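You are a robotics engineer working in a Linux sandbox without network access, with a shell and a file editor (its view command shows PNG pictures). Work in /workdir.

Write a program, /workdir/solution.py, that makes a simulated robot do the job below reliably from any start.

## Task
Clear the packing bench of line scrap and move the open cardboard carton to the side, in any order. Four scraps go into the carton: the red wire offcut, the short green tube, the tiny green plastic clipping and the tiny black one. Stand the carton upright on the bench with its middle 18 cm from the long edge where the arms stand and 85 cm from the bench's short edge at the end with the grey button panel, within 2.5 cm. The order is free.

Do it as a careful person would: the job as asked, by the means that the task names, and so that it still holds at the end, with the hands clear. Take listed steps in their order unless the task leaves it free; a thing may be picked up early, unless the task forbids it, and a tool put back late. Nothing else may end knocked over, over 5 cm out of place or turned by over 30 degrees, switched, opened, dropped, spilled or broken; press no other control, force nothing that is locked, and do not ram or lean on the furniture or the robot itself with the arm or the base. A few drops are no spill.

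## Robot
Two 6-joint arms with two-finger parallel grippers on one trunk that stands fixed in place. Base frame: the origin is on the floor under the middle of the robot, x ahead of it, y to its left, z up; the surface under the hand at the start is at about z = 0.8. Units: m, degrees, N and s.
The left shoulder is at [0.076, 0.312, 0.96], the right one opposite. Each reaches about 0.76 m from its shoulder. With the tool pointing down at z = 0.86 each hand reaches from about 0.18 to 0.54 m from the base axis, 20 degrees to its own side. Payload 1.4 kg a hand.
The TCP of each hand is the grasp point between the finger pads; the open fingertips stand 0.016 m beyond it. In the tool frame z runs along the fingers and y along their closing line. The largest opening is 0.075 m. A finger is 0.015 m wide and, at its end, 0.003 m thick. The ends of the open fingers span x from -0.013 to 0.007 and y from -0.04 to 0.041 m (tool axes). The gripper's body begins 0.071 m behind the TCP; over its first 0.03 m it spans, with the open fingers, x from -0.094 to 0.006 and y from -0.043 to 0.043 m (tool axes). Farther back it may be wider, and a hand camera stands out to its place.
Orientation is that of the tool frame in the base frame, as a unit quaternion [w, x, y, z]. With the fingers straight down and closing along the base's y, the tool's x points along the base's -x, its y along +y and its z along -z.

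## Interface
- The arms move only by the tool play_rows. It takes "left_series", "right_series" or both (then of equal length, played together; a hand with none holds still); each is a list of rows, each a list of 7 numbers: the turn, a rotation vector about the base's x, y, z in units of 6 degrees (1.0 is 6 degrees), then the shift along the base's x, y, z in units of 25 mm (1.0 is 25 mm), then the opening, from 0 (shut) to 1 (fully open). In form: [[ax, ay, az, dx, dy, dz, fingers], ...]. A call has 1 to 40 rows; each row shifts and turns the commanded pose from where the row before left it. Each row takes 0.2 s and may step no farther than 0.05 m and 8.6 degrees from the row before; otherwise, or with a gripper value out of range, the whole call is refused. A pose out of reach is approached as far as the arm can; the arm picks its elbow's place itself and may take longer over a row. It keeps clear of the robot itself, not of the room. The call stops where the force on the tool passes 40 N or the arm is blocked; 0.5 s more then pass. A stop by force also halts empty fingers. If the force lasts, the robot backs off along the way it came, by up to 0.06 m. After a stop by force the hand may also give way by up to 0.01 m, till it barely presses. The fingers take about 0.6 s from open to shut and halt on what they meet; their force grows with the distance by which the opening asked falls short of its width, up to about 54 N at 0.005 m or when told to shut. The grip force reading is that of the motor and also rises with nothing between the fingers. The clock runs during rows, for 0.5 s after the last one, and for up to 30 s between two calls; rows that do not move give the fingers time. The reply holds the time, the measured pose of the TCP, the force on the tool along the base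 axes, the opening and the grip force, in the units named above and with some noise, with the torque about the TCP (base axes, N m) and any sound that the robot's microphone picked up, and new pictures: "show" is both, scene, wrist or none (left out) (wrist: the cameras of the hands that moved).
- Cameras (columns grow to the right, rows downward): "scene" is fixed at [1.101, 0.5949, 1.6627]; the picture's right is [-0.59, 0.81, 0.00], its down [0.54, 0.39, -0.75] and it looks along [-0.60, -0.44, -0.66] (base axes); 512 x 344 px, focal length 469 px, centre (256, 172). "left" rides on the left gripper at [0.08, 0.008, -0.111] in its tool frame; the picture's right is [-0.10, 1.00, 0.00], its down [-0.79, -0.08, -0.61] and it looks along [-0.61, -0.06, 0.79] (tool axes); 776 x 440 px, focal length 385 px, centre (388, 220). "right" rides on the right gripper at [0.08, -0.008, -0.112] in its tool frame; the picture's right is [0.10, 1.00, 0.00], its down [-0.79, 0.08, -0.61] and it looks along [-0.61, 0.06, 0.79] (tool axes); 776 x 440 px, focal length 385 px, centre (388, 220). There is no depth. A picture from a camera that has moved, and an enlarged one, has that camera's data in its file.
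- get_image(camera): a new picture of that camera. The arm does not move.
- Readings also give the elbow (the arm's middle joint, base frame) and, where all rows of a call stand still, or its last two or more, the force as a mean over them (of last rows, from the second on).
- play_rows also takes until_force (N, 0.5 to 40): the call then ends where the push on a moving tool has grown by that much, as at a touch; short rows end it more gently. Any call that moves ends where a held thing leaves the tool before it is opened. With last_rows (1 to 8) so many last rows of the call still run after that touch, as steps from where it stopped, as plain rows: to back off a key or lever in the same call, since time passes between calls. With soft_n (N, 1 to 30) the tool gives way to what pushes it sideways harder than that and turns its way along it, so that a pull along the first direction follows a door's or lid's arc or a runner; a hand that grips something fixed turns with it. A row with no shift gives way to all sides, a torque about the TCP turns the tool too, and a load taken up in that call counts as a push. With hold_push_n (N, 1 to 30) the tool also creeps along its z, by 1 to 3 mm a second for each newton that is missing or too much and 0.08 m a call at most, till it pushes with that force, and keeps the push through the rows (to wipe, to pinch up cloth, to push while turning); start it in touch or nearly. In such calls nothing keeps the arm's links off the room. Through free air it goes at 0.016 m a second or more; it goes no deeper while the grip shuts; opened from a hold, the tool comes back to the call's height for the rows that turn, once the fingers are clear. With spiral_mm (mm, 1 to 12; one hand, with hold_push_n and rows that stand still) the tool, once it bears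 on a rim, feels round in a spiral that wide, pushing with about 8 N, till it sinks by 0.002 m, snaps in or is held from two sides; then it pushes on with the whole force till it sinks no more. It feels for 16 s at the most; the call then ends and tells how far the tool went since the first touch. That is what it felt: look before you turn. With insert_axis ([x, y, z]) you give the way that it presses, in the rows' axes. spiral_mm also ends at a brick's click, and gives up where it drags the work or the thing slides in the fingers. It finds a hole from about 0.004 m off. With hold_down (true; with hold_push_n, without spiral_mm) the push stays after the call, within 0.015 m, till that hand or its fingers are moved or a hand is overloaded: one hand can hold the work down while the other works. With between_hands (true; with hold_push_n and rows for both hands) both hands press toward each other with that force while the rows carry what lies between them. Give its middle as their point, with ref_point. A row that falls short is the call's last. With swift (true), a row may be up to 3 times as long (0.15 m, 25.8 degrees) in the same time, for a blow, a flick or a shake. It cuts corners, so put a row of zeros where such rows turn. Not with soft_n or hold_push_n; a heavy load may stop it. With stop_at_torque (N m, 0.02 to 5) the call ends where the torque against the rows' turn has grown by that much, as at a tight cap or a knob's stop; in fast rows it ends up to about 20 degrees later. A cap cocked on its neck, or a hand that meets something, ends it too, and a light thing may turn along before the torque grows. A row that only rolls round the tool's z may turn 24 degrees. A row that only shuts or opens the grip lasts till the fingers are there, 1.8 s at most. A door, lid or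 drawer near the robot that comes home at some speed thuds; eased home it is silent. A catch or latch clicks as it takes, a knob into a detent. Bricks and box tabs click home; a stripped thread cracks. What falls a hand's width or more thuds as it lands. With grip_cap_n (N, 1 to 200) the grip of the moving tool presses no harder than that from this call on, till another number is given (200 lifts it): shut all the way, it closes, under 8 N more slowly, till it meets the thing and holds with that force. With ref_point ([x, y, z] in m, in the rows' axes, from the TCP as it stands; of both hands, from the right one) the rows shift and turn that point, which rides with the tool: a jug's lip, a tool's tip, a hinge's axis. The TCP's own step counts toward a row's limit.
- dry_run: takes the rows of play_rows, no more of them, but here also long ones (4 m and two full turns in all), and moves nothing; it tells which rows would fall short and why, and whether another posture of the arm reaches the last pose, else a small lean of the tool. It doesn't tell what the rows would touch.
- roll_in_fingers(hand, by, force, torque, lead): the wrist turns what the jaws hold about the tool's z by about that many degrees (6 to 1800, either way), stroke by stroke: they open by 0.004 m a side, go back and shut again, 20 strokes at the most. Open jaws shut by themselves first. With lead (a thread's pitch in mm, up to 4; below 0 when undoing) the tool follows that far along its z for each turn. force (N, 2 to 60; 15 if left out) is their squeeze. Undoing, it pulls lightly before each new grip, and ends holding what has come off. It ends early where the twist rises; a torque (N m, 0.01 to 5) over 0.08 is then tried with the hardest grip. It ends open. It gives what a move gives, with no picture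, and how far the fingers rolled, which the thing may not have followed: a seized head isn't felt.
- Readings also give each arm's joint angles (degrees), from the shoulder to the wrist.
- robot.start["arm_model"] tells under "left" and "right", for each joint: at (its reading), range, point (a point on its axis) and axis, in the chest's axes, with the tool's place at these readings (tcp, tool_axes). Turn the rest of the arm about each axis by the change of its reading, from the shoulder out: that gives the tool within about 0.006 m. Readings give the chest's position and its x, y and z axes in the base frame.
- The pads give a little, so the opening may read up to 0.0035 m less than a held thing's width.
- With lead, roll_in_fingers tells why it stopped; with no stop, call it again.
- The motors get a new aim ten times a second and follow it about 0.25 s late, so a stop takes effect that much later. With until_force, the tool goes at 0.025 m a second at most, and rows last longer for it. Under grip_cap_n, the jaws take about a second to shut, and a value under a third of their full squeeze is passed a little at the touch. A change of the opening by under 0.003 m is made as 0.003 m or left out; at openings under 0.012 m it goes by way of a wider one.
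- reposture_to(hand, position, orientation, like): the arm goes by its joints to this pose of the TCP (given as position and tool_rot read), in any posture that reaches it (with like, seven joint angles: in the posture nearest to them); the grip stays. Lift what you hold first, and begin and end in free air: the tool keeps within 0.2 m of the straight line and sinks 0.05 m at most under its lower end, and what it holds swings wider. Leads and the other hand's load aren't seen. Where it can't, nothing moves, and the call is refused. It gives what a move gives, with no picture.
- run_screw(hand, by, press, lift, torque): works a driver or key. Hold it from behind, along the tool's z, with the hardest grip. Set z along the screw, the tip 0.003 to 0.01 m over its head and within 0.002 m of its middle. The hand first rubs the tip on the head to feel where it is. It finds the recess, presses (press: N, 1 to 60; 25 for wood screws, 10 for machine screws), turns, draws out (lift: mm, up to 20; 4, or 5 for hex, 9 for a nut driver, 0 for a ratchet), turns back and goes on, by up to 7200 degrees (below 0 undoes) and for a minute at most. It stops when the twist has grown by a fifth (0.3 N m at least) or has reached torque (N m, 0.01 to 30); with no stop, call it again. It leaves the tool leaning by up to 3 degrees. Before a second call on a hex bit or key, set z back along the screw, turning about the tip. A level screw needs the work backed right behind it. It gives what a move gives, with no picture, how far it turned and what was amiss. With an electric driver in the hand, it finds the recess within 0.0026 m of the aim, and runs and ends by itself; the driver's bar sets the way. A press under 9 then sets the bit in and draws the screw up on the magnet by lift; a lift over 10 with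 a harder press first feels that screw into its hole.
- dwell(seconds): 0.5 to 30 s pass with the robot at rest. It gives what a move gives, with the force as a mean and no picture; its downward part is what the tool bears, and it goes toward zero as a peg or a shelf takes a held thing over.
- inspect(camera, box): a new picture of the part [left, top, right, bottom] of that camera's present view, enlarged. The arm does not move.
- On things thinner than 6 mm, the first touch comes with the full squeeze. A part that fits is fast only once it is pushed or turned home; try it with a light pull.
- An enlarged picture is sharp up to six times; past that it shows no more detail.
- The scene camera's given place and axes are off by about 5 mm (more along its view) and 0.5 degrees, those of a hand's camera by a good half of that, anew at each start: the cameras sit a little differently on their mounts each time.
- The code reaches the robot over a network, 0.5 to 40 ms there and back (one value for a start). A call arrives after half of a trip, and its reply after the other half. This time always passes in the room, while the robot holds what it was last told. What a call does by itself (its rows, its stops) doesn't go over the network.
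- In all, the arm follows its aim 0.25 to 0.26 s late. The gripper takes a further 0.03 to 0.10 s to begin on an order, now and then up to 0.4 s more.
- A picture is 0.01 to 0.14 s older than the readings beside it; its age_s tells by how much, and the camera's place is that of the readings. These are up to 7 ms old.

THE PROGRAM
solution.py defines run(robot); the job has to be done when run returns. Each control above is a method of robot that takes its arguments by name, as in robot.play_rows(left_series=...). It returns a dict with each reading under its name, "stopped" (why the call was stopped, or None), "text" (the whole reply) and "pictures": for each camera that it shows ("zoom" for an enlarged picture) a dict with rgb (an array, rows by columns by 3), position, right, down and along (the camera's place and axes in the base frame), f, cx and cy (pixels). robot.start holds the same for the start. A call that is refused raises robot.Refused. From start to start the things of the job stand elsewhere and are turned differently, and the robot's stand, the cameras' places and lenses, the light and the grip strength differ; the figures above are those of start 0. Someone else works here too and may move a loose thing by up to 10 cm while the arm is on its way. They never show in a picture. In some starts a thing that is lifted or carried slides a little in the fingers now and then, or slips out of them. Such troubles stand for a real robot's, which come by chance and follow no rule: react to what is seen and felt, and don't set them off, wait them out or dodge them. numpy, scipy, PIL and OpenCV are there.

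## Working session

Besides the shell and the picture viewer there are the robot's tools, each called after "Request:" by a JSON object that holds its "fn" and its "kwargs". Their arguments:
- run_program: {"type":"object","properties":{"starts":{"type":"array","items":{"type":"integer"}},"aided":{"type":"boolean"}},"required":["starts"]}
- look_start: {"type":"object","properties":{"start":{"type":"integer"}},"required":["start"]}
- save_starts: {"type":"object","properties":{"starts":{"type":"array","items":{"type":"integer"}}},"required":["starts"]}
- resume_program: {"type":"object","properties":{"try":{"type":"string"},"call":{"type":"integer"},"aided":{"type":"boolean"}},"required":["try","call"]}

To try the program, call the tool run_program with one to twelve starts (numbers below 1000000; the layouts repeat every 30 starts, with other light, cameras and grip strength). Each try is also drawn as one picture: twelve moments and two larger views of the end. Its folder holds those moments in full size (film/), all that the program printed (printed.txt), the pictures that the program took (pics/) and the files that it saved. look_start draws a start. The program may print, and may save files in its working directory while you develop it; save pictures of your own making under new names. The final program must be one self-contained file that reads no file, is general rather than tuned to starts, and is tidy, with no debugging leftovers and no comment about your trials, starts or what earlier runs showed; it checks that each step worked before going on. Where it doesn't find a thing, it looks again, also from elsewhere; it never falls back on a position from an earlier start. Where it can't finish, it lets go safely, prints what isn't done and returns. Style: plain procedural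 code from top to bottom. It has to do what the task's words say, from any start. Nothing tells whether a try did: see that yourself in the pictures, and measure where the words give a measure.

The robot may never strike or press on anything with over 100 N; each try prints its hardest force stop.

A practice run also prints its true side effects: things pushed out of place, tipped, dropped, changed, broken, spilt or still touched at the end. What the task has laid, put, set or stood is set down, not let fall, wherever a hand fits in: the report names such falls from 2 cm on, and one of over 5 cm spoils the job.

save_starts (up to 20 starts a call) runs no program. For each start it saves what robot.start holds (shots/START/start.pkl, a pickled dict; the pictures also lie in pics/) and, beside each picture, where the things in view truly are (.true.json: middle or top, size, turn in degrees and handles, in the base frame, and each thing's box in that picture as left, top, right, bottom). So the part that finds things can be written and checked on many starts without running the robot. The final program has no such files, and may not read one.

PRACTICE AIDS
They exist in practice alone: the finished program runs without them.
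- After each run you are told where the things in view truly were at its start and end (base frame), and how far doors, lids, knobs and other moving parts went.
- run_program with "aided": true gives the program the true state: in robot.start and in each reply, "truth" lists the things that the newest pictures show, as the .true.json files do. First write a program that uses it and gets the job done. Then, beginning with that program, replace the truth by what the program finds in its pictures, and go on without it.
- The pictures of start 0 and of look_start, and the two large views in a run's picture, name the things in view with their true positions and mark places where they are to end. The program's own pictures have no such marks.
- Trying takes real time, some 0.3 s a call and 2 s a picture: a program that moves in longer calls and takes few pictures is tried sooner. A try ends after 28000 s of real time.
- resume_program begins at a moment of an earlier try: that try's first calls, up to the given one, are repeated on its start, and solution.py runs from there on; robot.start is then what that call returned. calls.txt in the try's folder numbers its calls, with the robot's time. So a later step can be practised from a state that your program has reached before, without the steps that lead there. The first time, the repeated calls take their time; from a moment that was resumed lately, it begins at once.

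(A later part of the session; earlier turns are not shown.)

View /workdir/view/scene0.png

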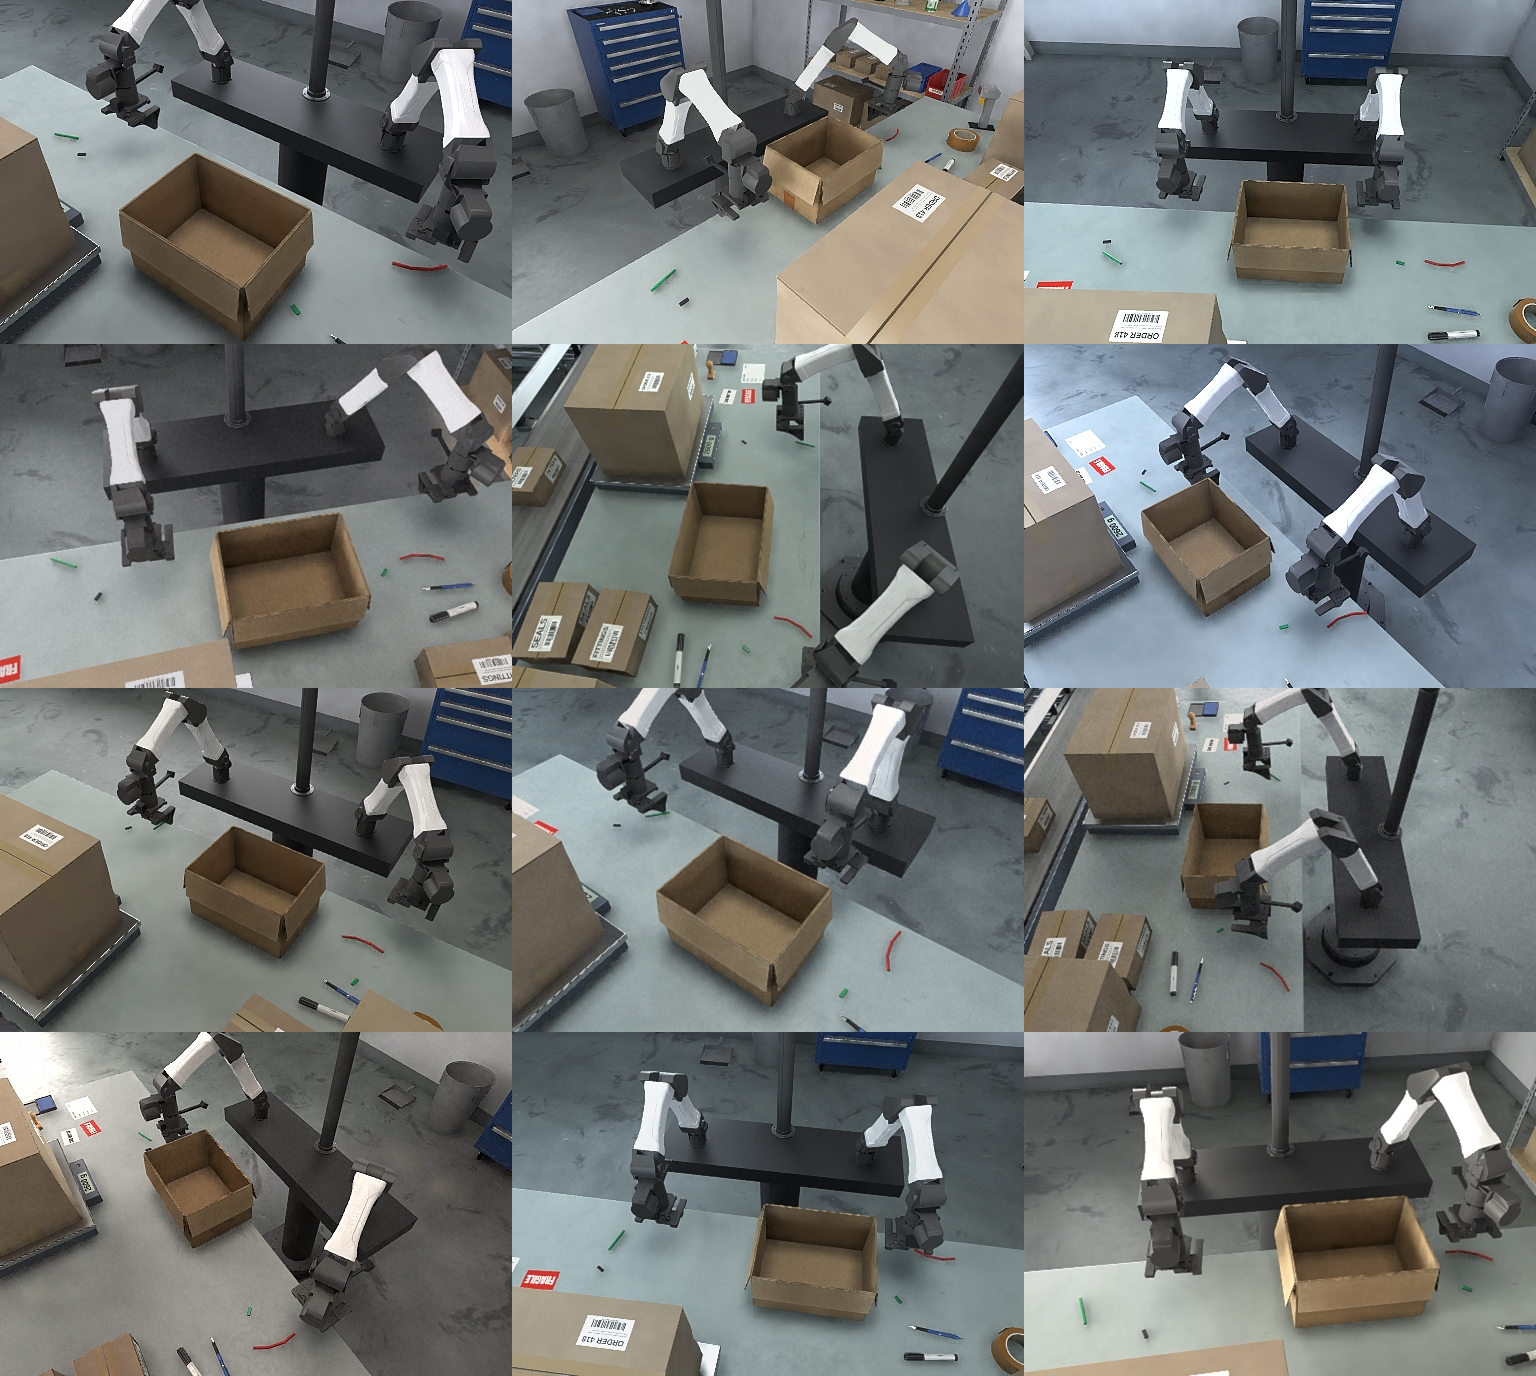

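View /workdir/view/scene1.png

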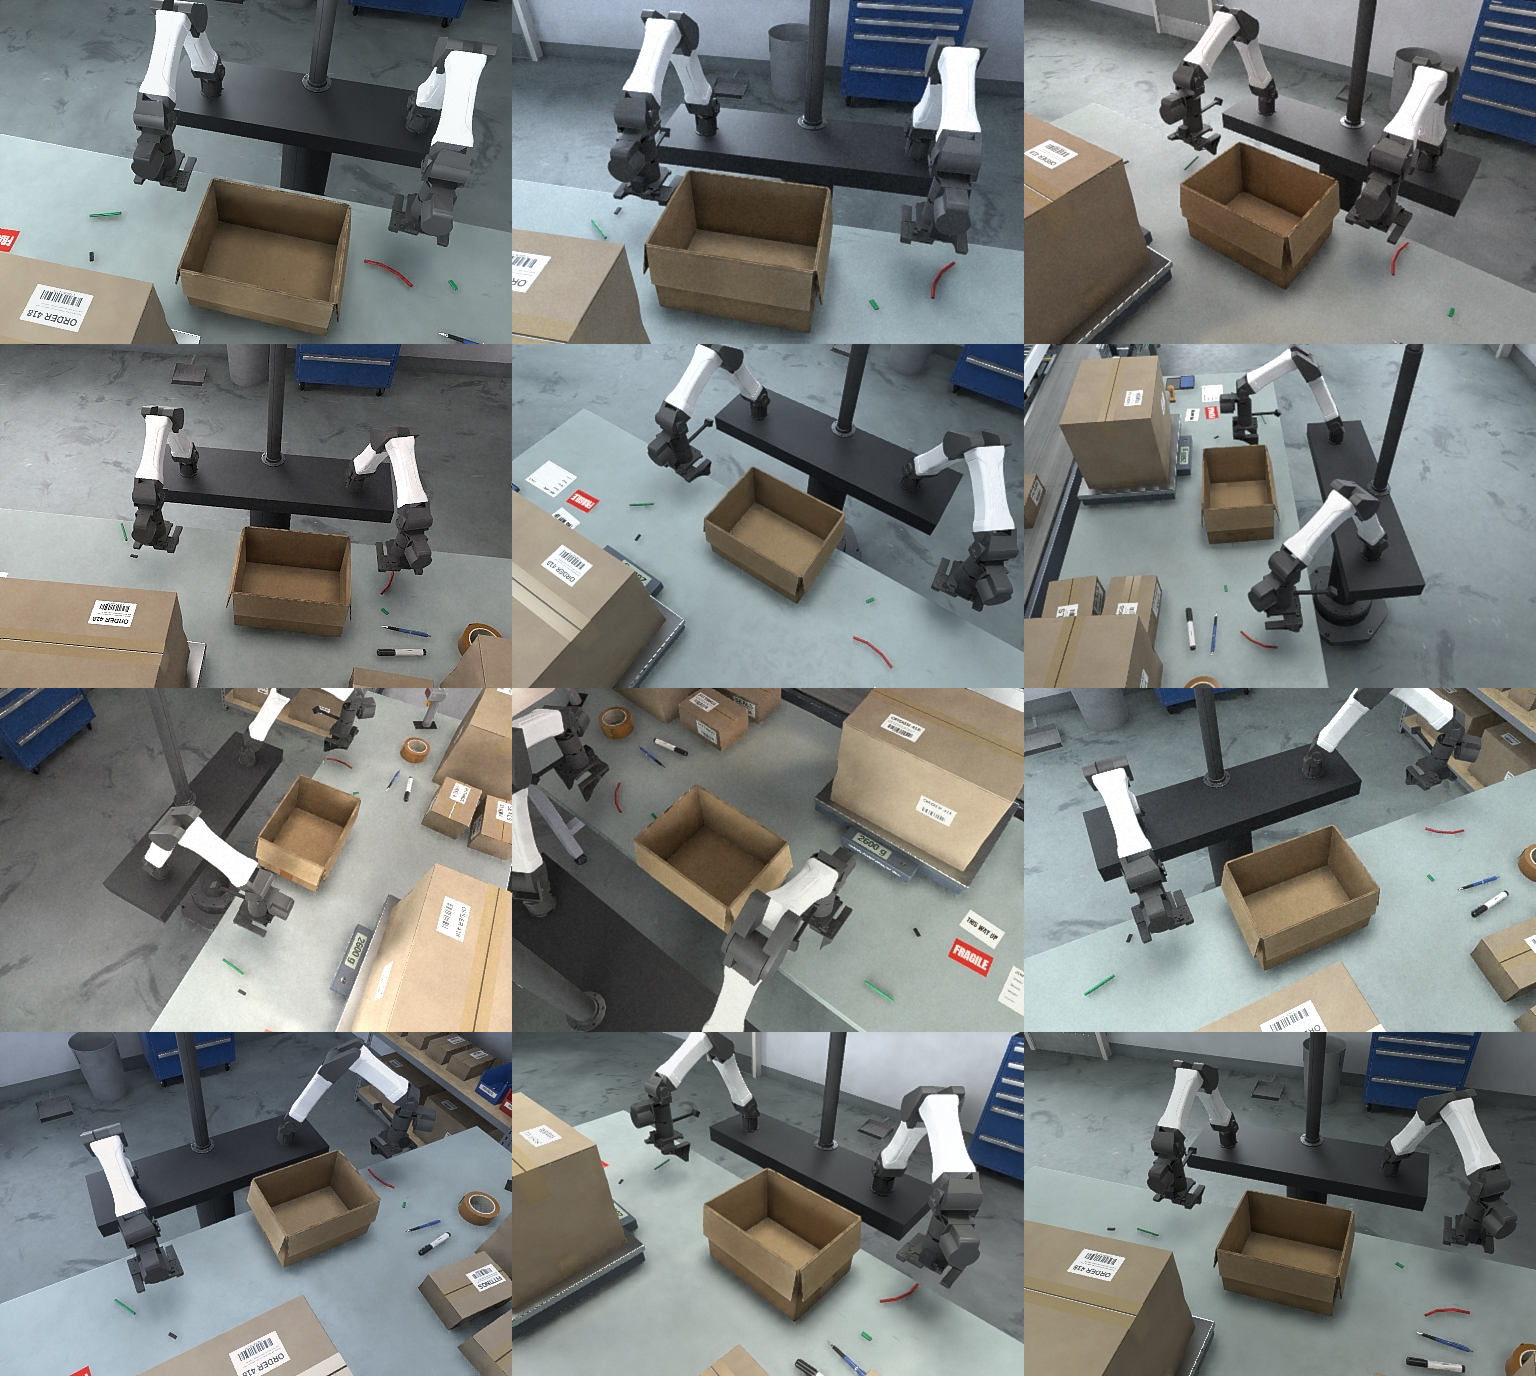

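View /workdir/view/scene2.png

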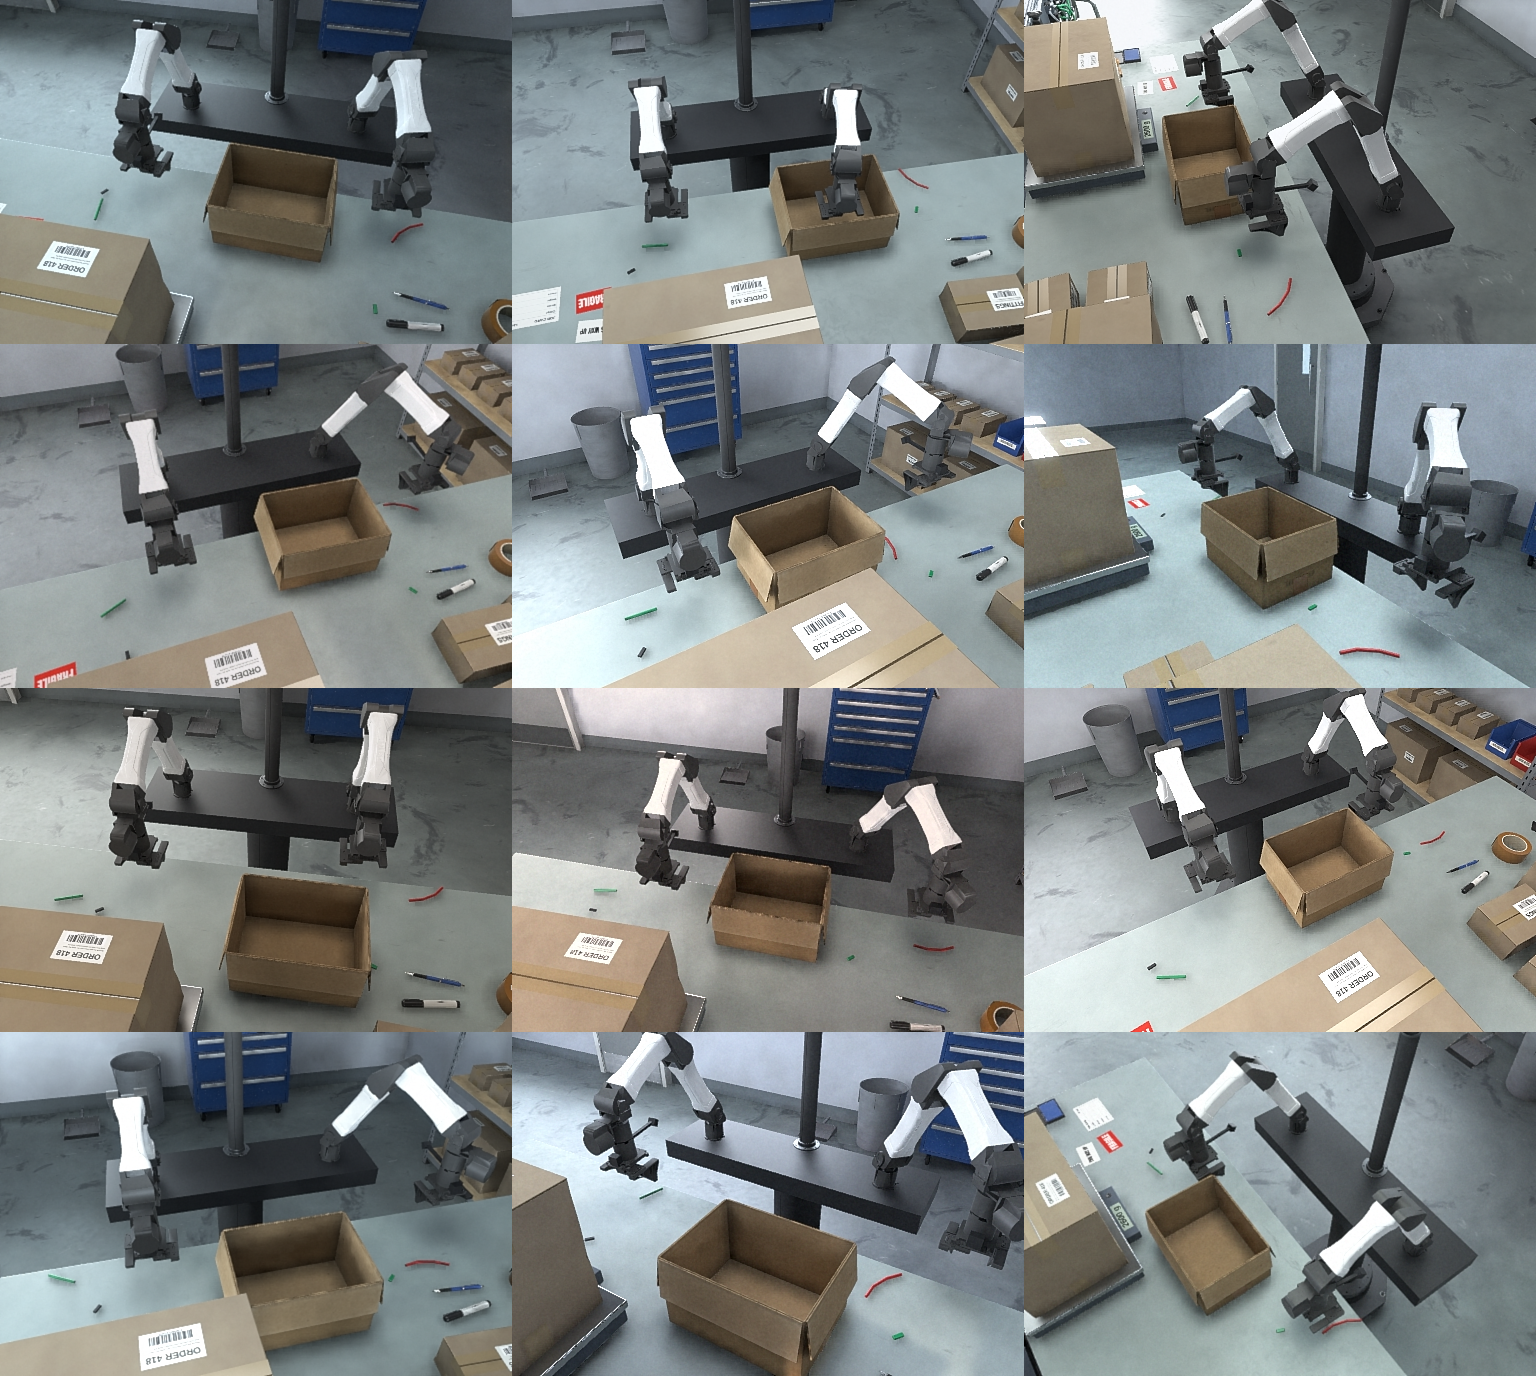

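View /workdir/runs/002_start1/pics/000_scene.png

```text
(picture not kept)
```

```bash
cd /workdir; cat > dev/chk.py <<'E'
import json,pickle,numpy as np,cv2
def proj(c,p):
    d=np.array(p)-c['position']; return np.array([c['cx']+c['f']*(d@c['right'])/(d@c['along']), c['cy']+c['f']*(d@c['down'])/(d@c['along'])])
for s in range(40):
    st=pickle.load(open(f'shots/{s}/start.pkl','rb'))
    for cam in ('left','right'):
        t=json.load(open(f'shots/{s}/pics/000_{cam}.true.json'))['things']
        c=st['pictures'][cam]
        for x in t:
            if 'box' in x and x['name'][:3] in('pla','gre'):
                b=x['box']
                if b[0]>0 and b[1]>0 and b[2]<776 and b[3]<440:
                    print(s,cam,x['name'],c['f'],c['rgb'].shape,np.round(proj(c,x['centre'])),(b[0]+b[2])/2,(b[1]+b[3])/2)
ims=[]
for s in (2,4,7,13,21,25):
    st=pickle.load(open(f'shots/{s}/start.pkl','rb'))
    ims.append(np.hstack([st['pictures'][k]['rgb'] for k in ('left','right')]))
cv2.imwrite('view/w.png',cv2.resize(np.vstack(ims)[:,:,::-1],None,fx=.6,fy=.6,interpolation=cv2.INTER_AREA))
E
python3 dev/chk.py
```

```text
2 left plastic clipping 384.6 (440, 776, 3) [505. 329.] 501.5 325.5
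2 right green tube offcut 384.6 (440, 776, 3) [125. 346.] 90.5 344.5
2 right plastic clipping 384.6 (440, 776, 3) [ 49. 298.] 59.0 310.5
3 right plastic clipping 384.6 (440, 776, 3) [128. 218.] 123.5 228.0
4 left plastic clipping 384.6 (440, 776, 3) [321. 371.] 336.0 366.5
5 left plastic clipping 384.6 (440, 776, 3) [356. 290.] 372.5 294.5
5 right green tube offcut 384.6 (440, 776, 3) [131. 298.] 97.0 313.5
6 left plastic clipping 384.6 (440, 776, 3) [357. 392.] 364.5 393.0
6 right plastic clipping 384.6 (440, 776, 3) [134. 158.] 126.5 155.5
7 right plastic clipping 384.6 (440, 776, 3) [206. 228.] 212.0 233.0
8 left plastic clipping 384.6 (440, 776, 3) [375. 307.] 386.5 307.5
8 right green tube offcut 384.6 (440, 776, 3) [266.  76.] 276.5 83.5
8 right plastic clipping 384.6 (440, 776, 3) [344. 326.] 343.0 335.0
9 right green tube offcut 384.6 (440, 776, 3) [ 75. 252.] 95.0 266.0
10 left plastic clipping 384.6 (440, 776, 3) [407. 322.] 404.5 324.0
10 right green tube offcut 384.6 (440, 776, 3) [106. 215.] 109.5 209.0
11 left plastic clipping 384.6 (440, 776, 3) [407. 284.] 406.5 280.5
11 right plastic clipping 384.6 (440, 776, 3) [253. 290.] 266.5 302.0
12 left plastic clipping 384.6 (440, 776, 3) [570. 245.] 584.5 232.5
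12 right green tube offcut 384.6 (440, 776, 3) [141. 259.] 137.0 236.5
13 left plastic clipping 384.6 (440, 776, 3) [291. 304.] 305.5 318.5
13 right green tube offcut 384.6 (440, 776, 3) [134. 189.] 139.0 180.5
13 right plastic clipping 384.6 (440, 776, 3) [120.  69.] 129.5 66.0
14 left plastic clipping 384.6 (440, 776, 3) [738. 212.] 749.0 224.0
14 right green tube offcut 384.6 (440, 776, 3) [268. 130.] 268.0 106.5
15 left plastic clipping 384.6 (440, 776, 3) [386. 296.] 382.0 300.5
15 right plastic clipping 384.6 (440, 776, 3) [179. 136.] 174.0 137.5
16 left plastic clipping 384.6 (440, 776, 3) [191. 310.] 180.0 284.5
16 right green tube offcut 384.6 (440, 776, 3) [231. 327.] 276.0 334.5
18 right green tube offcut 384.6 (440, 776, 3) [119. 157.] 125.5 134.0
18 right plastic clipping 384.6 (440, 776, 3) [ 68. 234.] 72.5 214.0
19 left plastic clipping 384.6 (440, 776, 3) [144. 282.] 139.0 279.5
19 right plastic clipping 384.6 (440, 776, 3) [117. 337.] 101.0 334.5
20 right plastic clipping 384.6 (440, 776, 3) [171.  58.] 169.0 59.0
21 left plastic clipping 384.6 (440, 776, 3) [374. 336.] 379.0 336.5
21 right green tube offcut 384.6 (440, 776, 3) [173. 161.] 174.5 149.0
21 right plastic clipping 384.6 (440, 776, 3) [342. 324.] 344.0 315.0
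22 left plastic clipping 384.6 (440, 776, 3) [362. 354.] 379.0 372.5
22 right green tube offcut 384.6 (440, 776, 3) [188. 136.] 167.5 118.5
23 left plastic clipping 384.6 (440, 776, 3) [172. 252.] 181.0 259.5
23 right green tube offcut 384.6 (440, 776, 3) [212. 255.] 210.5 254.0
23 right plastic clipping 384.6 (440, 776, 3) [ 39. 264.] 44.0 263.5
24 right green tube offcut 384.6 (440, 776, 3) [164. 291.] 154.0 258.0
24 right plastic clipping 384.6 (440, 776, 3) [112. 213.] 118.5 211.0
25 right green tube offcut 384.6 (440, 776, 3) [278. 240.] 311.5 259.5
26 left plastic clipping 384.6 (440, 776, 3) [416. 262.] 411.0 250.5
26 right green tube offcut 384.6 (440, 776, 3) [103. 250.] 96.0 251.0
26 right plastic clipping 384.6 (440, 776, 3) [213.  23.] 220.5 28.0
27 right green tube offcut 384.6 (440, 776, 3) [ 69. 207.] 63.5 207.5
28 right green tube offcut 384.6 (440, 776, 3) [126.  94.] 112.0 101.0
28 right plastic clipping 384.6 (440, 776, 3) [142. 252.] 142.0 260.0
32 left plastic clipping 384.6 (440, 776, 3) [504. 330.] 496.5 324.5
32 right green tube offcut 384.6 (440, 776, 3) [112. 347.] 56.5 346.0
32 right plastic clipping 384.6 (440, 776, 3) [ 34. 298.] 26.5 311.5
33 right plastic clipping 384.6 (440, 776, 3) [125. 223.] 124.5 238.0
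34 left plastic clipping 384.6 (440, 776, 3) [318. 372.] 332.5 369.0
34 right green tube offcut 384.6 (440, 776, 3) [380.  82.] 378.0 82.0
35 left plastic clipping 384.6 (440, 776, 3) [357. 294.] 367.0 294.5
35 right green tube offcut 384.6 (440, 776, 3) [133. 298.] 73.5 313.0
36 left plastic clipping 384.6 (440, 776, 3) [356. 392.] 370.5 392.0
36 right plastic clipping 384.6 (440, 776, 3) [120. 156.] 113.5 149.0
37 right plastic clipping 384.6 (440, 776, 3) [213. 227.] 203.5 218.0
38 left plastic clipping 384.6 (440, 776, 3) [373. 309.] 384.5 309.0
38 right green tube offcut 384.6 (440, 776, 3) [271.  75.] 275.5 68.5
38 right plastic clipping 384.6 (440, 776, 3) [345. 326.] 343.0 335.0
39 right green tube offcut 384.6 (440, 776, 3) [ 76. 252.] 95.0 262.5
```

View /workdir/view/w.png

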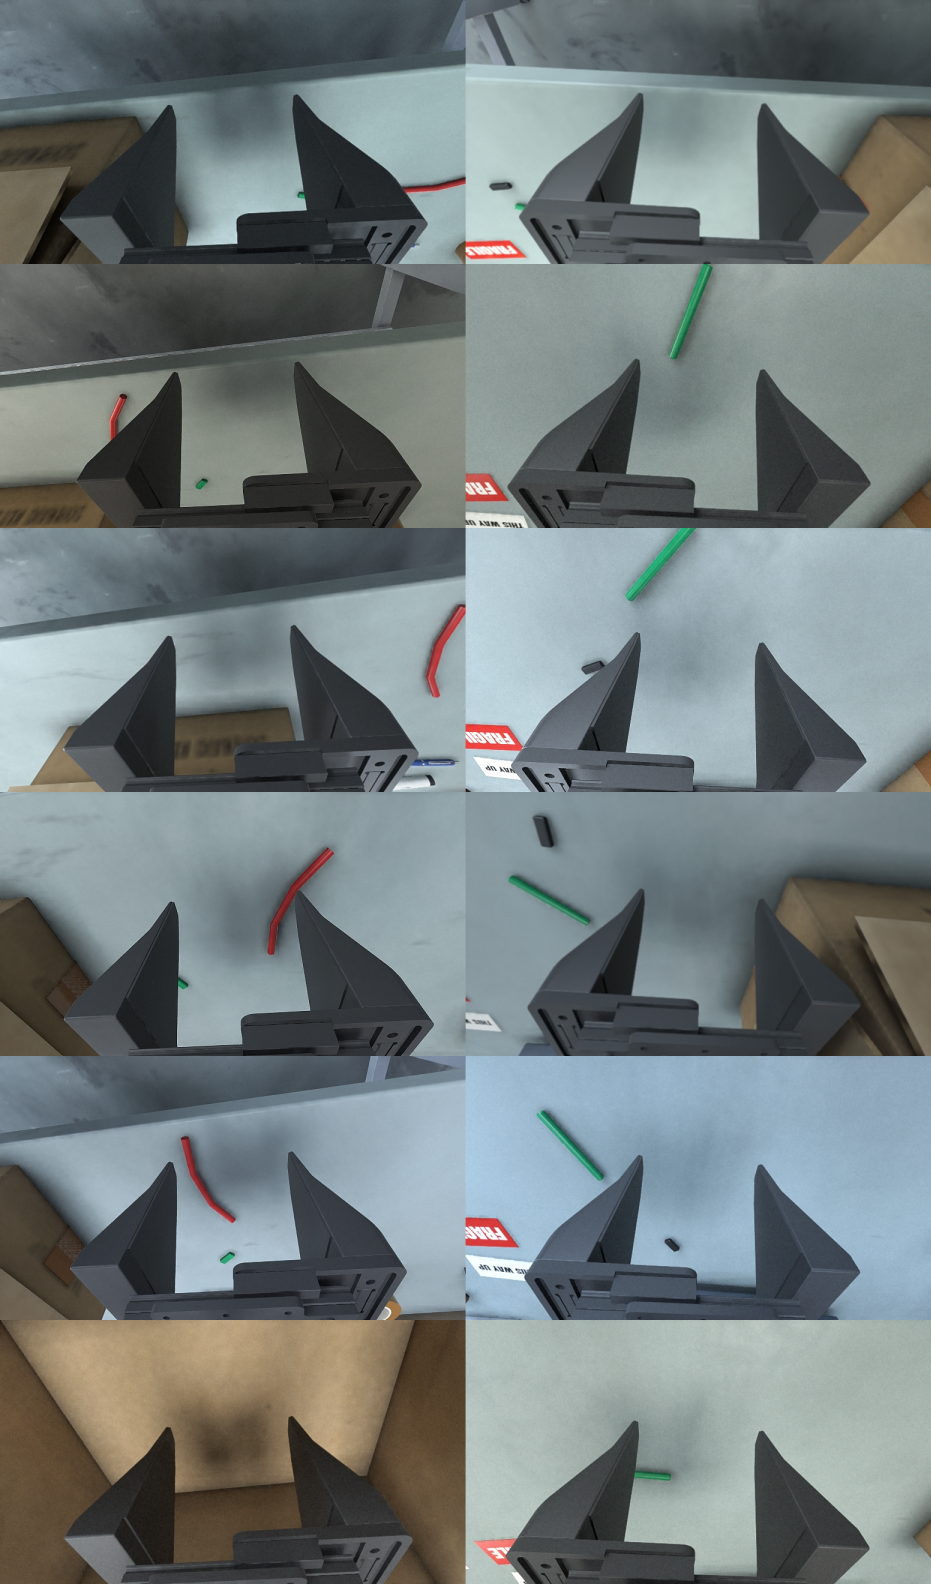

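```bash
cd /workdir; cat > dev/kin.py <<'E'
import numpy as np
from scipy.spatial.transform import Rotation as Rot
DOWN=np.diag([-1.0,1.0,-1.0])
def rot(v): return Rot.from_rotvec(v).as_matrix()
def rotvec(R): return Rot.from_matrix(R).as_rotvec()
def fk(model,q,chest=np.array([0,0,0.96])):
    R=np.eye(3); t=np.zeros(3); ax=[]; pts=[]
    for a,p,q0,qi in zip(model['axis'],model['point'],model['at'],q):
        a=np.array(a,float); p=np.array(p,float)
        n=np.linalg.norm(a)
        if n>0: a=a/n
        ax.append(R@a); pts.append(R@p+t+chest)
        r=rot(a*np.radians(qi-q0))
        t=R@(p-r@p)+t; R=R@r
    return R@np.array(model['tcp'])+t+chest, R@np.array(model['tool_axes']).T, np.array(ax), np.array(pts)
def ik(model,p,R,q=None,margin=3):
    q=np.array(model['at'] if q is None else q,float)
    lo,hi=np.array(model['range']).T
    lo=np.minimum(lo+margin,(lo+hi)/2); hi=np.maximum(hi-margin,lo)
    for i in range(60):
        pp,RR,ax,pts=fk(model,q)
        e=np.r_[p-pp,0.2*rotvec(R@RR.T)]
        if np.linalg.norm(e)<2e-4: break
        J=np.vstack([np.cross(ax,pp-pts).T,0.2*ax.T])
        d=J.T@np.linalg.solve(J@J.T+2e-4*np.eye(6),e)
        d*=min(1,0.4/np.abs(d).max())
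        q=np.clip(q+np.degrees(d),lo,hi)
    return q,np.linalg.norm(e)
def orient(az,lean,spin):
    return rot([0,0,np.radians(az)])@rot([0,-np.radians(lean),0])@rot([0,0,np.radians(spin)])@DOWN
E
cat > dev/reach.py <<'E'
import pickle,sys; sys.path.insert(0,'dev')
from kin import *
st=pickle.load(open('shots/2/start.pkl','rb')); m=st['arm_model']['right']
print(fk(m,st['right_joint angles'])[:2], st['right_position'])
for z in (0.81,0.9,1.0,1.05,1.1,1.2):
  for spin in (0,90):
    out=[]
    for lean in (-20,0,10,20,30,40,50,60,80):
        ok=[r for r in np.arange(0.1,0.85,0.02) if ik(m,np.array([0.06+r,-0.3,z]),orient(0,lean,spin))[1]<1e-3]
        out.append(f'{lean}:{min(ok):.2f}-{max(ok):.2f}' if ok else f'{lean}:none')
    print(z,spin,*out)
E
time python3 dev/reach.py
```

```text
(array([ 0.3975099 , -0.30282818,  0.88428454]), array([[-1.00000240e+00, -5.82699429e-05,  1.72719174e-03],
       [-5.28347361e-05,  1.00000253e+00, -5.24735113e-03],
       [-1.63307243e-03, -5.24458511e-03, -1.00000380e+00]])) [0.3977, -0.3028, 0.8845]
0.81 0 -20:0.10-0.38 0:0.10-0.48 10:0.10-0.52 20:0.10-0.56 30:0.16-0.60 40:0.22-0.64 50:0.28-0.68 60:0.32-0.72 80:0.48-0.76
0.81 90 -20:0.10-0.40 0:0.10-0.52 10:0.10-0.56 20:0.16-0.60 30:0.22-0.64 40:0.26-0.68 50:0.30-0.70 60:0.10-0.74 80:0.10-0.76
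0.9 0 -20:0.10-0.30 0:0.10-0.44 10:0.10-0.50 20:0.10-0.54 30:0.10-0.58 40:0.10-0.62 50:0.16-0.66 60:0.20-0.70 80:0.36-0.76
0.9 90 -20:0.10-0.32 0:0.10-0.48 10:0.10-0.54 20:0.10-0.58 30:0.10-0.62 40:0.10-0.66 50:0.10-0.70 60:0.10-0.74 80:0.10-0.76
1.0 0 -20:none 0:0.12-0.32 10:0.10-0.42 20:0.10-0.48 30:0.10-0.54 40:0.10-0.58 50:0.10-0.64 60:0.14-0.68 80:0.22-0.74
1.0 90 -20:none 0:0.16-0.36 10:0.12-0.46 20:0.12-0.54 30:0.12-0.58 40:0.14-0.62 50:0.14-0.68 60:0.16-0.70 80:0.32-0.76
1.05 0 -20:none 0:none 10:0.18-0.32 20:0.14-0.44 30:0.10-0.50 40:0.10-0.56 50:0.10-0.60 60:0.10-0.66 80:0.20-0.72
1.05 90 -20:none 0:none 10:0.20-0.38 20:0.16-0.48 30:0.14-0.56 40:0.14-0.60 50:0.16-0.64 60:0.16-0.68 80:0.18-0.74
1.1 0 -20:none 0:none 10:none 20:0.24-0.32 30:0.16-0.44 40:0.10-0.52 50:0.10-0.56 60:0.10-0.62 80:0.14-0.70
1.1 90 -20:none 0:none 10:none 20:0.24-0.42 30:0.18-0.50 40:0.16-0.56 50:0.16-0.62 60:0.16-0.66 80:0.18-0.72
1.2 0 -20:none 0:none 10:none 20:none 30:none 40:0.28-0.32 50:0.16-0.46 60:0.10-0.52 80:0.10-0.64
1.2 90 -20:none 0:none 10:none 20:none 30:none 40:0.24-0.44 50:0.18-0.52 60:0.18-0.58 80:0.10-0.68
real	0m33.486s
user	0m33.571s
sys	0m0.032s
```

```bash
cd /workdir; cat > dev/base.py <<'E'
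import pickle
LOG=[]
def quat_R(q): return Rot.from_quat([q[1],q[2],q[3],q[0]]).as_matrix()
def pose(r,h): return np.array(r[h+'_position']),quat_R(r[h+'_tool_rot'])
CMD={}
def rows_to(p0,R0,p1,R1,op,step=0.03,turn=6):
    w=rotvec(R1@R0.T); d=p1-p0
    n=max(1,int(np.ceil(max(np.linalg.norm(d)/step,np.degrees(np.linalg.norm(w))/turn))))
    return [[*(np.degrees(w)/6/n),*(d/0.025/n),op] for i in range(n)]
def go(robot,h,p,R,op=1.0,tag='',settle=1,step=0.03,**kw):
    p=np.array(p,float)
    rows=rows_to(*CMD[h],p,R,op,step)+[[0]*6+[op]]*settle
    rows=[[float(x) for x in r] for r in rows]
    r=robot.play_rows(**{h+'_series':rows},**kw)
    CMD[h]=(p,R)
    pm,Rm=pose(r,h)
    print(tag,h,'cmd',p.round(3),'err mm',((pm-p)*1000).round(1),'deg',np.degrees(rotvec(Rm@R.T)).round(1),'F',r[h+'_contact_force'],'w',r[h+'_gripper_width'],r['stopped'],r['clock'])
    LOG.append((tag,r))
    return r
def dump(): pickle.dump(LOG,open('log.pkl','wb'))
E
cat > dev/e1.py <<'E'
def zoom(robot,p,half=70):
    c=robot.start['pictures']['scene']; d=p-c['position']
    u=c['cx']+c['f']*(d@c['right'])/(d@c['along']); v=c['cy']+c['f']*(d@c['down'])/(d@c['along'])
    r=robot.inspect(camera='scene',box=[int(max(0,u-half)),int(max(0,v-half)),int(min(512,u+half)),int(min(344,v+half))]); LOG.append(('zoom',r)); return r
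def run(robot):
    s=robot.start; LOG.append(('start',s))
    for h in ('left','right'): CMD[h]=pose(s,h)
    r=zoom(robot,CMD['right'][0]+[0,0,0.1],60); print(r['text'], {k:v for k,v in r['pictures']['zoom'].items() if k!='rgb'})
    h='right'
    p,R=CMD[h]
    r=go(robot,h,p+[0,0,0.05],R,tag='up'); print(r['text'])
    for i in range(3): go(robot,h,*CMD[h],tag='still')
    go(robot,h,[0.42,-0.32,1.05],orient(0,30,0),op=0,tag='a',show='both')
    go(robot,h,[0.40,-0.45,1.05],orient(-25,25,0),op=0,tag='b',show='wrist')
    go(robot,h,[0.35,-0.55,1.05],orient(-45,25,0),op=0,tag='c',show='wrist')
    go(robot,h,[0.30,-0.62,1.05],orient(-55,25,0),op=0,tag='d',show='wrist')
    go(robot,h,[0.35,-0.75,1.0],orient(-57,35,0),op=0,tag='e',show='wrist')
    go(robot,h,[0.35,-0.75,1.0],orient(-57,35,-60),op=0,tag='f',show='wrist')
    go(robot,h,[0.35,-0.75,1.0],orient(-57,35,-110),op=0,tag='g',show='wrist')
    go(robot,h,[0.35,-0.75,1.0],orient(-57,35,0),op=0,tag='h',show='wrist')
    go(robot,h,[0.35,-0.75,1.0],orient(-57,35,100),op=0,tag='i',show='wrist')
    go(robot,h,[0.35,-0.55,1.05],orient(-45,25,0),op=0,tag='c2',show='wrist')
    h='left'
    p,R=CMD[h]
    go(robot,h,p+[0,0,0.05],R,tag='up')
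    go(robot,h,[0.40,0.5,1.05],orient(25,25,0),op=0,tag='l1',show='both')
    zoom(robot,CMD[h][0]+[0,0,0.1],80)
    dump()
E
cat dev/kin.py dev/base.py dev/e1.py > solution.py
```

```text
(no output)
```

Request:
{"fn": "run_program", "kwargs": {"starts": [4], "aided": true}}

```text
start 4: the program ran to its end; ended at 33 s after 18 calls; force stops 0; side effects: none; picture: runs/004_start4/film.png
truly, at the start (base frame, m): red wire offcut middle [0.397, 0.414, 0.804], turned -29.0 degrees; open cardboard box middle [0.611, 0.209, 0.89], turned -90.0 degrees; plastic clipping middle [0.524, 0.488, 0.803], turned -38.0 degrees; packing bench top [0.73, 0.075, 0.8], turned -90.0 degrees; green tube offcut middle [0.38, -0.309, 0.804], turned -16.0 degrees; pen middle [0.63, 0.55, 0.805], turned -96.0 degrees; shipping label middle [0.64, -0.59, 0.801], turned -85.0 degrees; packing tape roll middle [0.66, 0.75, 0.824], turned -90.0 degrees; marker pen middle [0.7, 0.53, 0.809], turned -82.0 degrees; shipping label middle [0.73, -0.58, 0.801], turned -94.0 degrees
truly, at the end (base frame, m): open cardboard box middle [0.611, 0.209, 0.89], turned -90.0 degrees; plastic clipping middle [0.524, 0.488, 0.803], turned -38.0 degrees; packing bench top [0.73, 0.075, 0.8], turned -90.0 degrees; green tube offcut middle [0.38, -0.309, 0.804], turned -16.0 degrees; pen middle [0.63, 0.55, 0.805], turned -96.0 degrees; shipping label middle [0.64, -0.59, 0.801], turned -85.0 degrees; marker pen middle [0.7, 0.53, 0.809], turned -82.0 degrees; packing tape roll middle [0.66, 0.75, 0.824], turned -90.0 degrees; job card middle [0.635, -0.76, 0.8], turned -88.0 degrees; shipping label middle [0.73, -0.58, 0.801], turned -94.0 degrees
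truly, parts that move: tare key slides from 0 (shut) to 2 (open) mm: -0 at the start, -0 to -0 on the way, -0 at the end
e 1.2
clock: 1.2
left_position: [0.2882, 0.5717, 0.8864]
left_tool_rot: [0.002, -0.002, 1.0, 0.005]
left_contact_force: [-0.3, 0.1, -0.6]
left_moment: [-0.01, 0.01, 0.01]
left_gripper_width: 0.0751
left_finger_force: 0.1
left_joint angles: [-44.8, 26.9, 0.0, 92.8, 59.8, 90.3, -44.6]
left_elbow: [0.1588, 0.3979, 1.1948]
right_position: [0.3982, -0.3006, 0.9289]
right_tool_rot: [-0.004, 0.0, 1.0, 0.003]
right_contact_force: [2.0, -0.3, -1.4]
right_moment: [0.02, -0.02, -0.03]
right_gripper_width: 0.0751
right_finger_force: 0.2
right_joint angles: [-0.3, 25.6, 0.0, 84.9, 70.1, 89.6, -0.3]
right_elbow: [0.1941, -0.3009, 1.1979]
right joints allow a turn about the tool's z of: [120.0, -120.0]
chest position: [-0.0, -0.0001, 0.96]
chest axes: [[1.0, 0.0, 0.0], [0.0, 1.0, 0.0], [0.0, 0.0, 1.0]]
still right cmd [ 0.398 -0.3    0.934] err mm [-0.1 -0.3 -4.6] deg [-0.   0.8 -0.1] F [0.6, -0.3, -1.9] w 0.0751 None 2.1
still right cmd [ 0.398 -0.3    0.934] err mm [-0.1 -0.3 -4.5] deg [-0.   0.8 -0.1] F [1.2, 0.0, -1.1] w 0.0751 None 3.0
still right cmd [ 0.398 -0.3    0.934] err mm [-0.1 -0.3 -4.5] deg [-0.   0.8 -0.1] F [0.6, -0.2, -1.6] w 0.0751 None 4.0
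a right cmd [ 0.42 -0.32  1.05] err mm [-0.3  0.5  0.1] deg [-0.   0.7 -0.4] F [3.4, 0.1, 2.5] w 0.0 None 5.7
b right cmd [ 0.4  -0.45  1.05] err mm [-0.4 -0.4  1.4] deg [ 0.  -0.4  0.5] F [-3.7, 2.1, -1.3] w 0.0 None 7.5
c right cmd [ 0.35 -0.55  1.05] err mm [-0.5  1.5  0.8] deg [ 0.  -0.2  0.5] F [1.5, 0.0, 0.8] w 0.0 None 9.1
d right cmd [ 0.3  -0.62  1.05] err mm [-0.5 -0.2  2.3] deg [-0.2 -0.3 -0.2] F [-3.0, 4.3, -2.4] w 0.0 None 10.4
e right cmd [ 0.35 -0.75  1.  ] err mm [1.7 1.8 4.1] deg [-0.3 -0.4 -0.2] F [-3.7, 6.3, -3.6] w 0.0 None 12.2
f right cmd [ 0.35 -0.75  1.  ] err mm [ 0.9  0.6 -6.4] deg [0.7 0.6 0.1] F [1.5, -2.4, -0.8] w 0.0 None 14.9
g right cmd [ 0.35 -0.75  1.  ] err mm [ 0.8 -0.4 -6.2] deg [0.6 0.7 0.4] F [2.7, -4.6, 0.5] w 0.0 None 17.5
h right cmd [ 0.35 -0.75  1.  ] err mm [0.5 0.7 2.8] deg [-0.1 -0.8 -0.4] F [-3.7, 4.8, -3.1] w 0.0 None 22.0
i right cmd [ 0.35 -0.75  1.  ] err mm [-0.2 -0.8 -6.2] deg [ 0.9  0.3 -0.4] F [2.4, -4.0, 0.1] w 0.0 None 26.2
c2 right cmd [ 0.35 -0.55  1.05] err mm [ 1.2 -2.3 -2.8] deg [-0.2  0.5  0. ] F [2.5, -1.3, 1.6] w 0.0 None 30.1
up left cmd [0.288 0.572 0.936] err mm [-0.3 -1.5 -6. ] deg [-0.5  0.6  0. ] F [-0.6, 0.1, -1.9] w 0.0751 None 31.3
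l1 left cmd [0.4  0.5  1.05] err mm [-0.4 -1.4 -6.3] deg [-0.5  0.9 -0.2] F [-4.2, -3.3, -5.5] w 0.0 None 33.2
```

```bash
cd /workdir; ls runs/004_start4 runs/004_start4/pics | head -70; head -12 runs/004_start4/printed.txt; cat > dev/sheet.py <<'E'
import sys,pickle,cv2,numpy as np
def sheet(ims,out,cols=3,w=520):
    T=[]
    for tag,im in ims:
        im=cv2.resize(im[:,:,::-1],(w,int(w*im.shape[0]/im.shape[1])),interpolation=cv2.INTER_AREA).copy()
        cv2.putText(im,str(tag),(4,16),0,.55,(0,255,255),2); T.append(im)
    H=max(t.shape[0] for t in T)
    T=[np.pad(t,((0,H-t.shape[0]),(0,0),(0,0))) for t in T]
    while len(T)%cols: T.append(np.zeros_like(T[0]))
    cv2.imwrite(out,np.vstack([np.hstack(T[i:i+cols]) for i in range(0,len(T),cols)]))
if __name__=='__main__':
    L=pickle.load(open(sys.argv[1]+'/log.pkl','rb'))
    cams=sys.argv[2].split(',')
    ims=[(f'{i} {t}',p['rgb']) for i,(t,r) in enumerate(L) for c,p in r.get('pictures',{}).items() if c in cams]
    if len(sys.argv)>3: a,b=map(int,sys.argv[3].split(':')); ims=ims[a:b]
    sheet(ims,'view/s.png',*(map(int,sys.argv[4:6])))
E
python3 dev/sheet.py runs/004_start4 right,left
```

```text
runs/004_start4:
calls.txt
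film
film.png
log.pkl
pics
printed.txt
solution.py

runs/004_start4/pics:
000_left.json
000_left.png
000_right.json
000_right.png
000_scene.json
000_scene.png
001_zoom.json
001_zoom.png
006_right.json
006_right.png
006_scene.json
006_scene.png
007_right.json
007_right.png
008_right.json
008_right.png
009_right.json
009_right.png
010_right.json
010_right.png
012_right.json
012_right.png
013_right.json
013_right.png
015_right.json
015_right.png
016_right.json
016_right.png
018_right.json
018_right.png
021_left.json
021_left.png
021_scene.json
021_scene.png
022_zoom.json
022_zoom.png
2.87 times; it has an f, cx and cy of its own {'position': array([0.4409, 0.7191, 1.8207]), 'right': array([-0.9971, -0.0767,  0.    ]), 'down': array([-0.0638,  0.8292, -0.5553]), 'along': array([ 0.0426, -0.5536, -0.8317]), 'f': 1009.9, 'cx': 161.4, 'cy': 475.9, 'age_s': 0.11}
up right cmd [ 0.398 -0.3    0.934] err mm [ 0.  -0.6 -4.7] deg [-0.   0.8 -0.1] F [2.0, -0.3, -1.4] w 0.0751 None 1.2
clock: 1.2
left_position: [0.2882, 0.5717, 0.8864]
left_tool_rot: [0.002, -0.002, 1.0, 0.005]
left_contact_force: [-0.3, 0.1, -0.6]
left_moment: [-0.01, 0.01, 0.01]
left_gripper_width: 0.0751
left_finger_force: 0.1
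left_joint angles: [-44.8, 26.9, 0.0, 92.8, 59.8, 90.3, -44.6]
left_elbow: [0.1588, 0.3979, 1.1948]
right_position: [0.3982, -0.3006, 0.9289]
```

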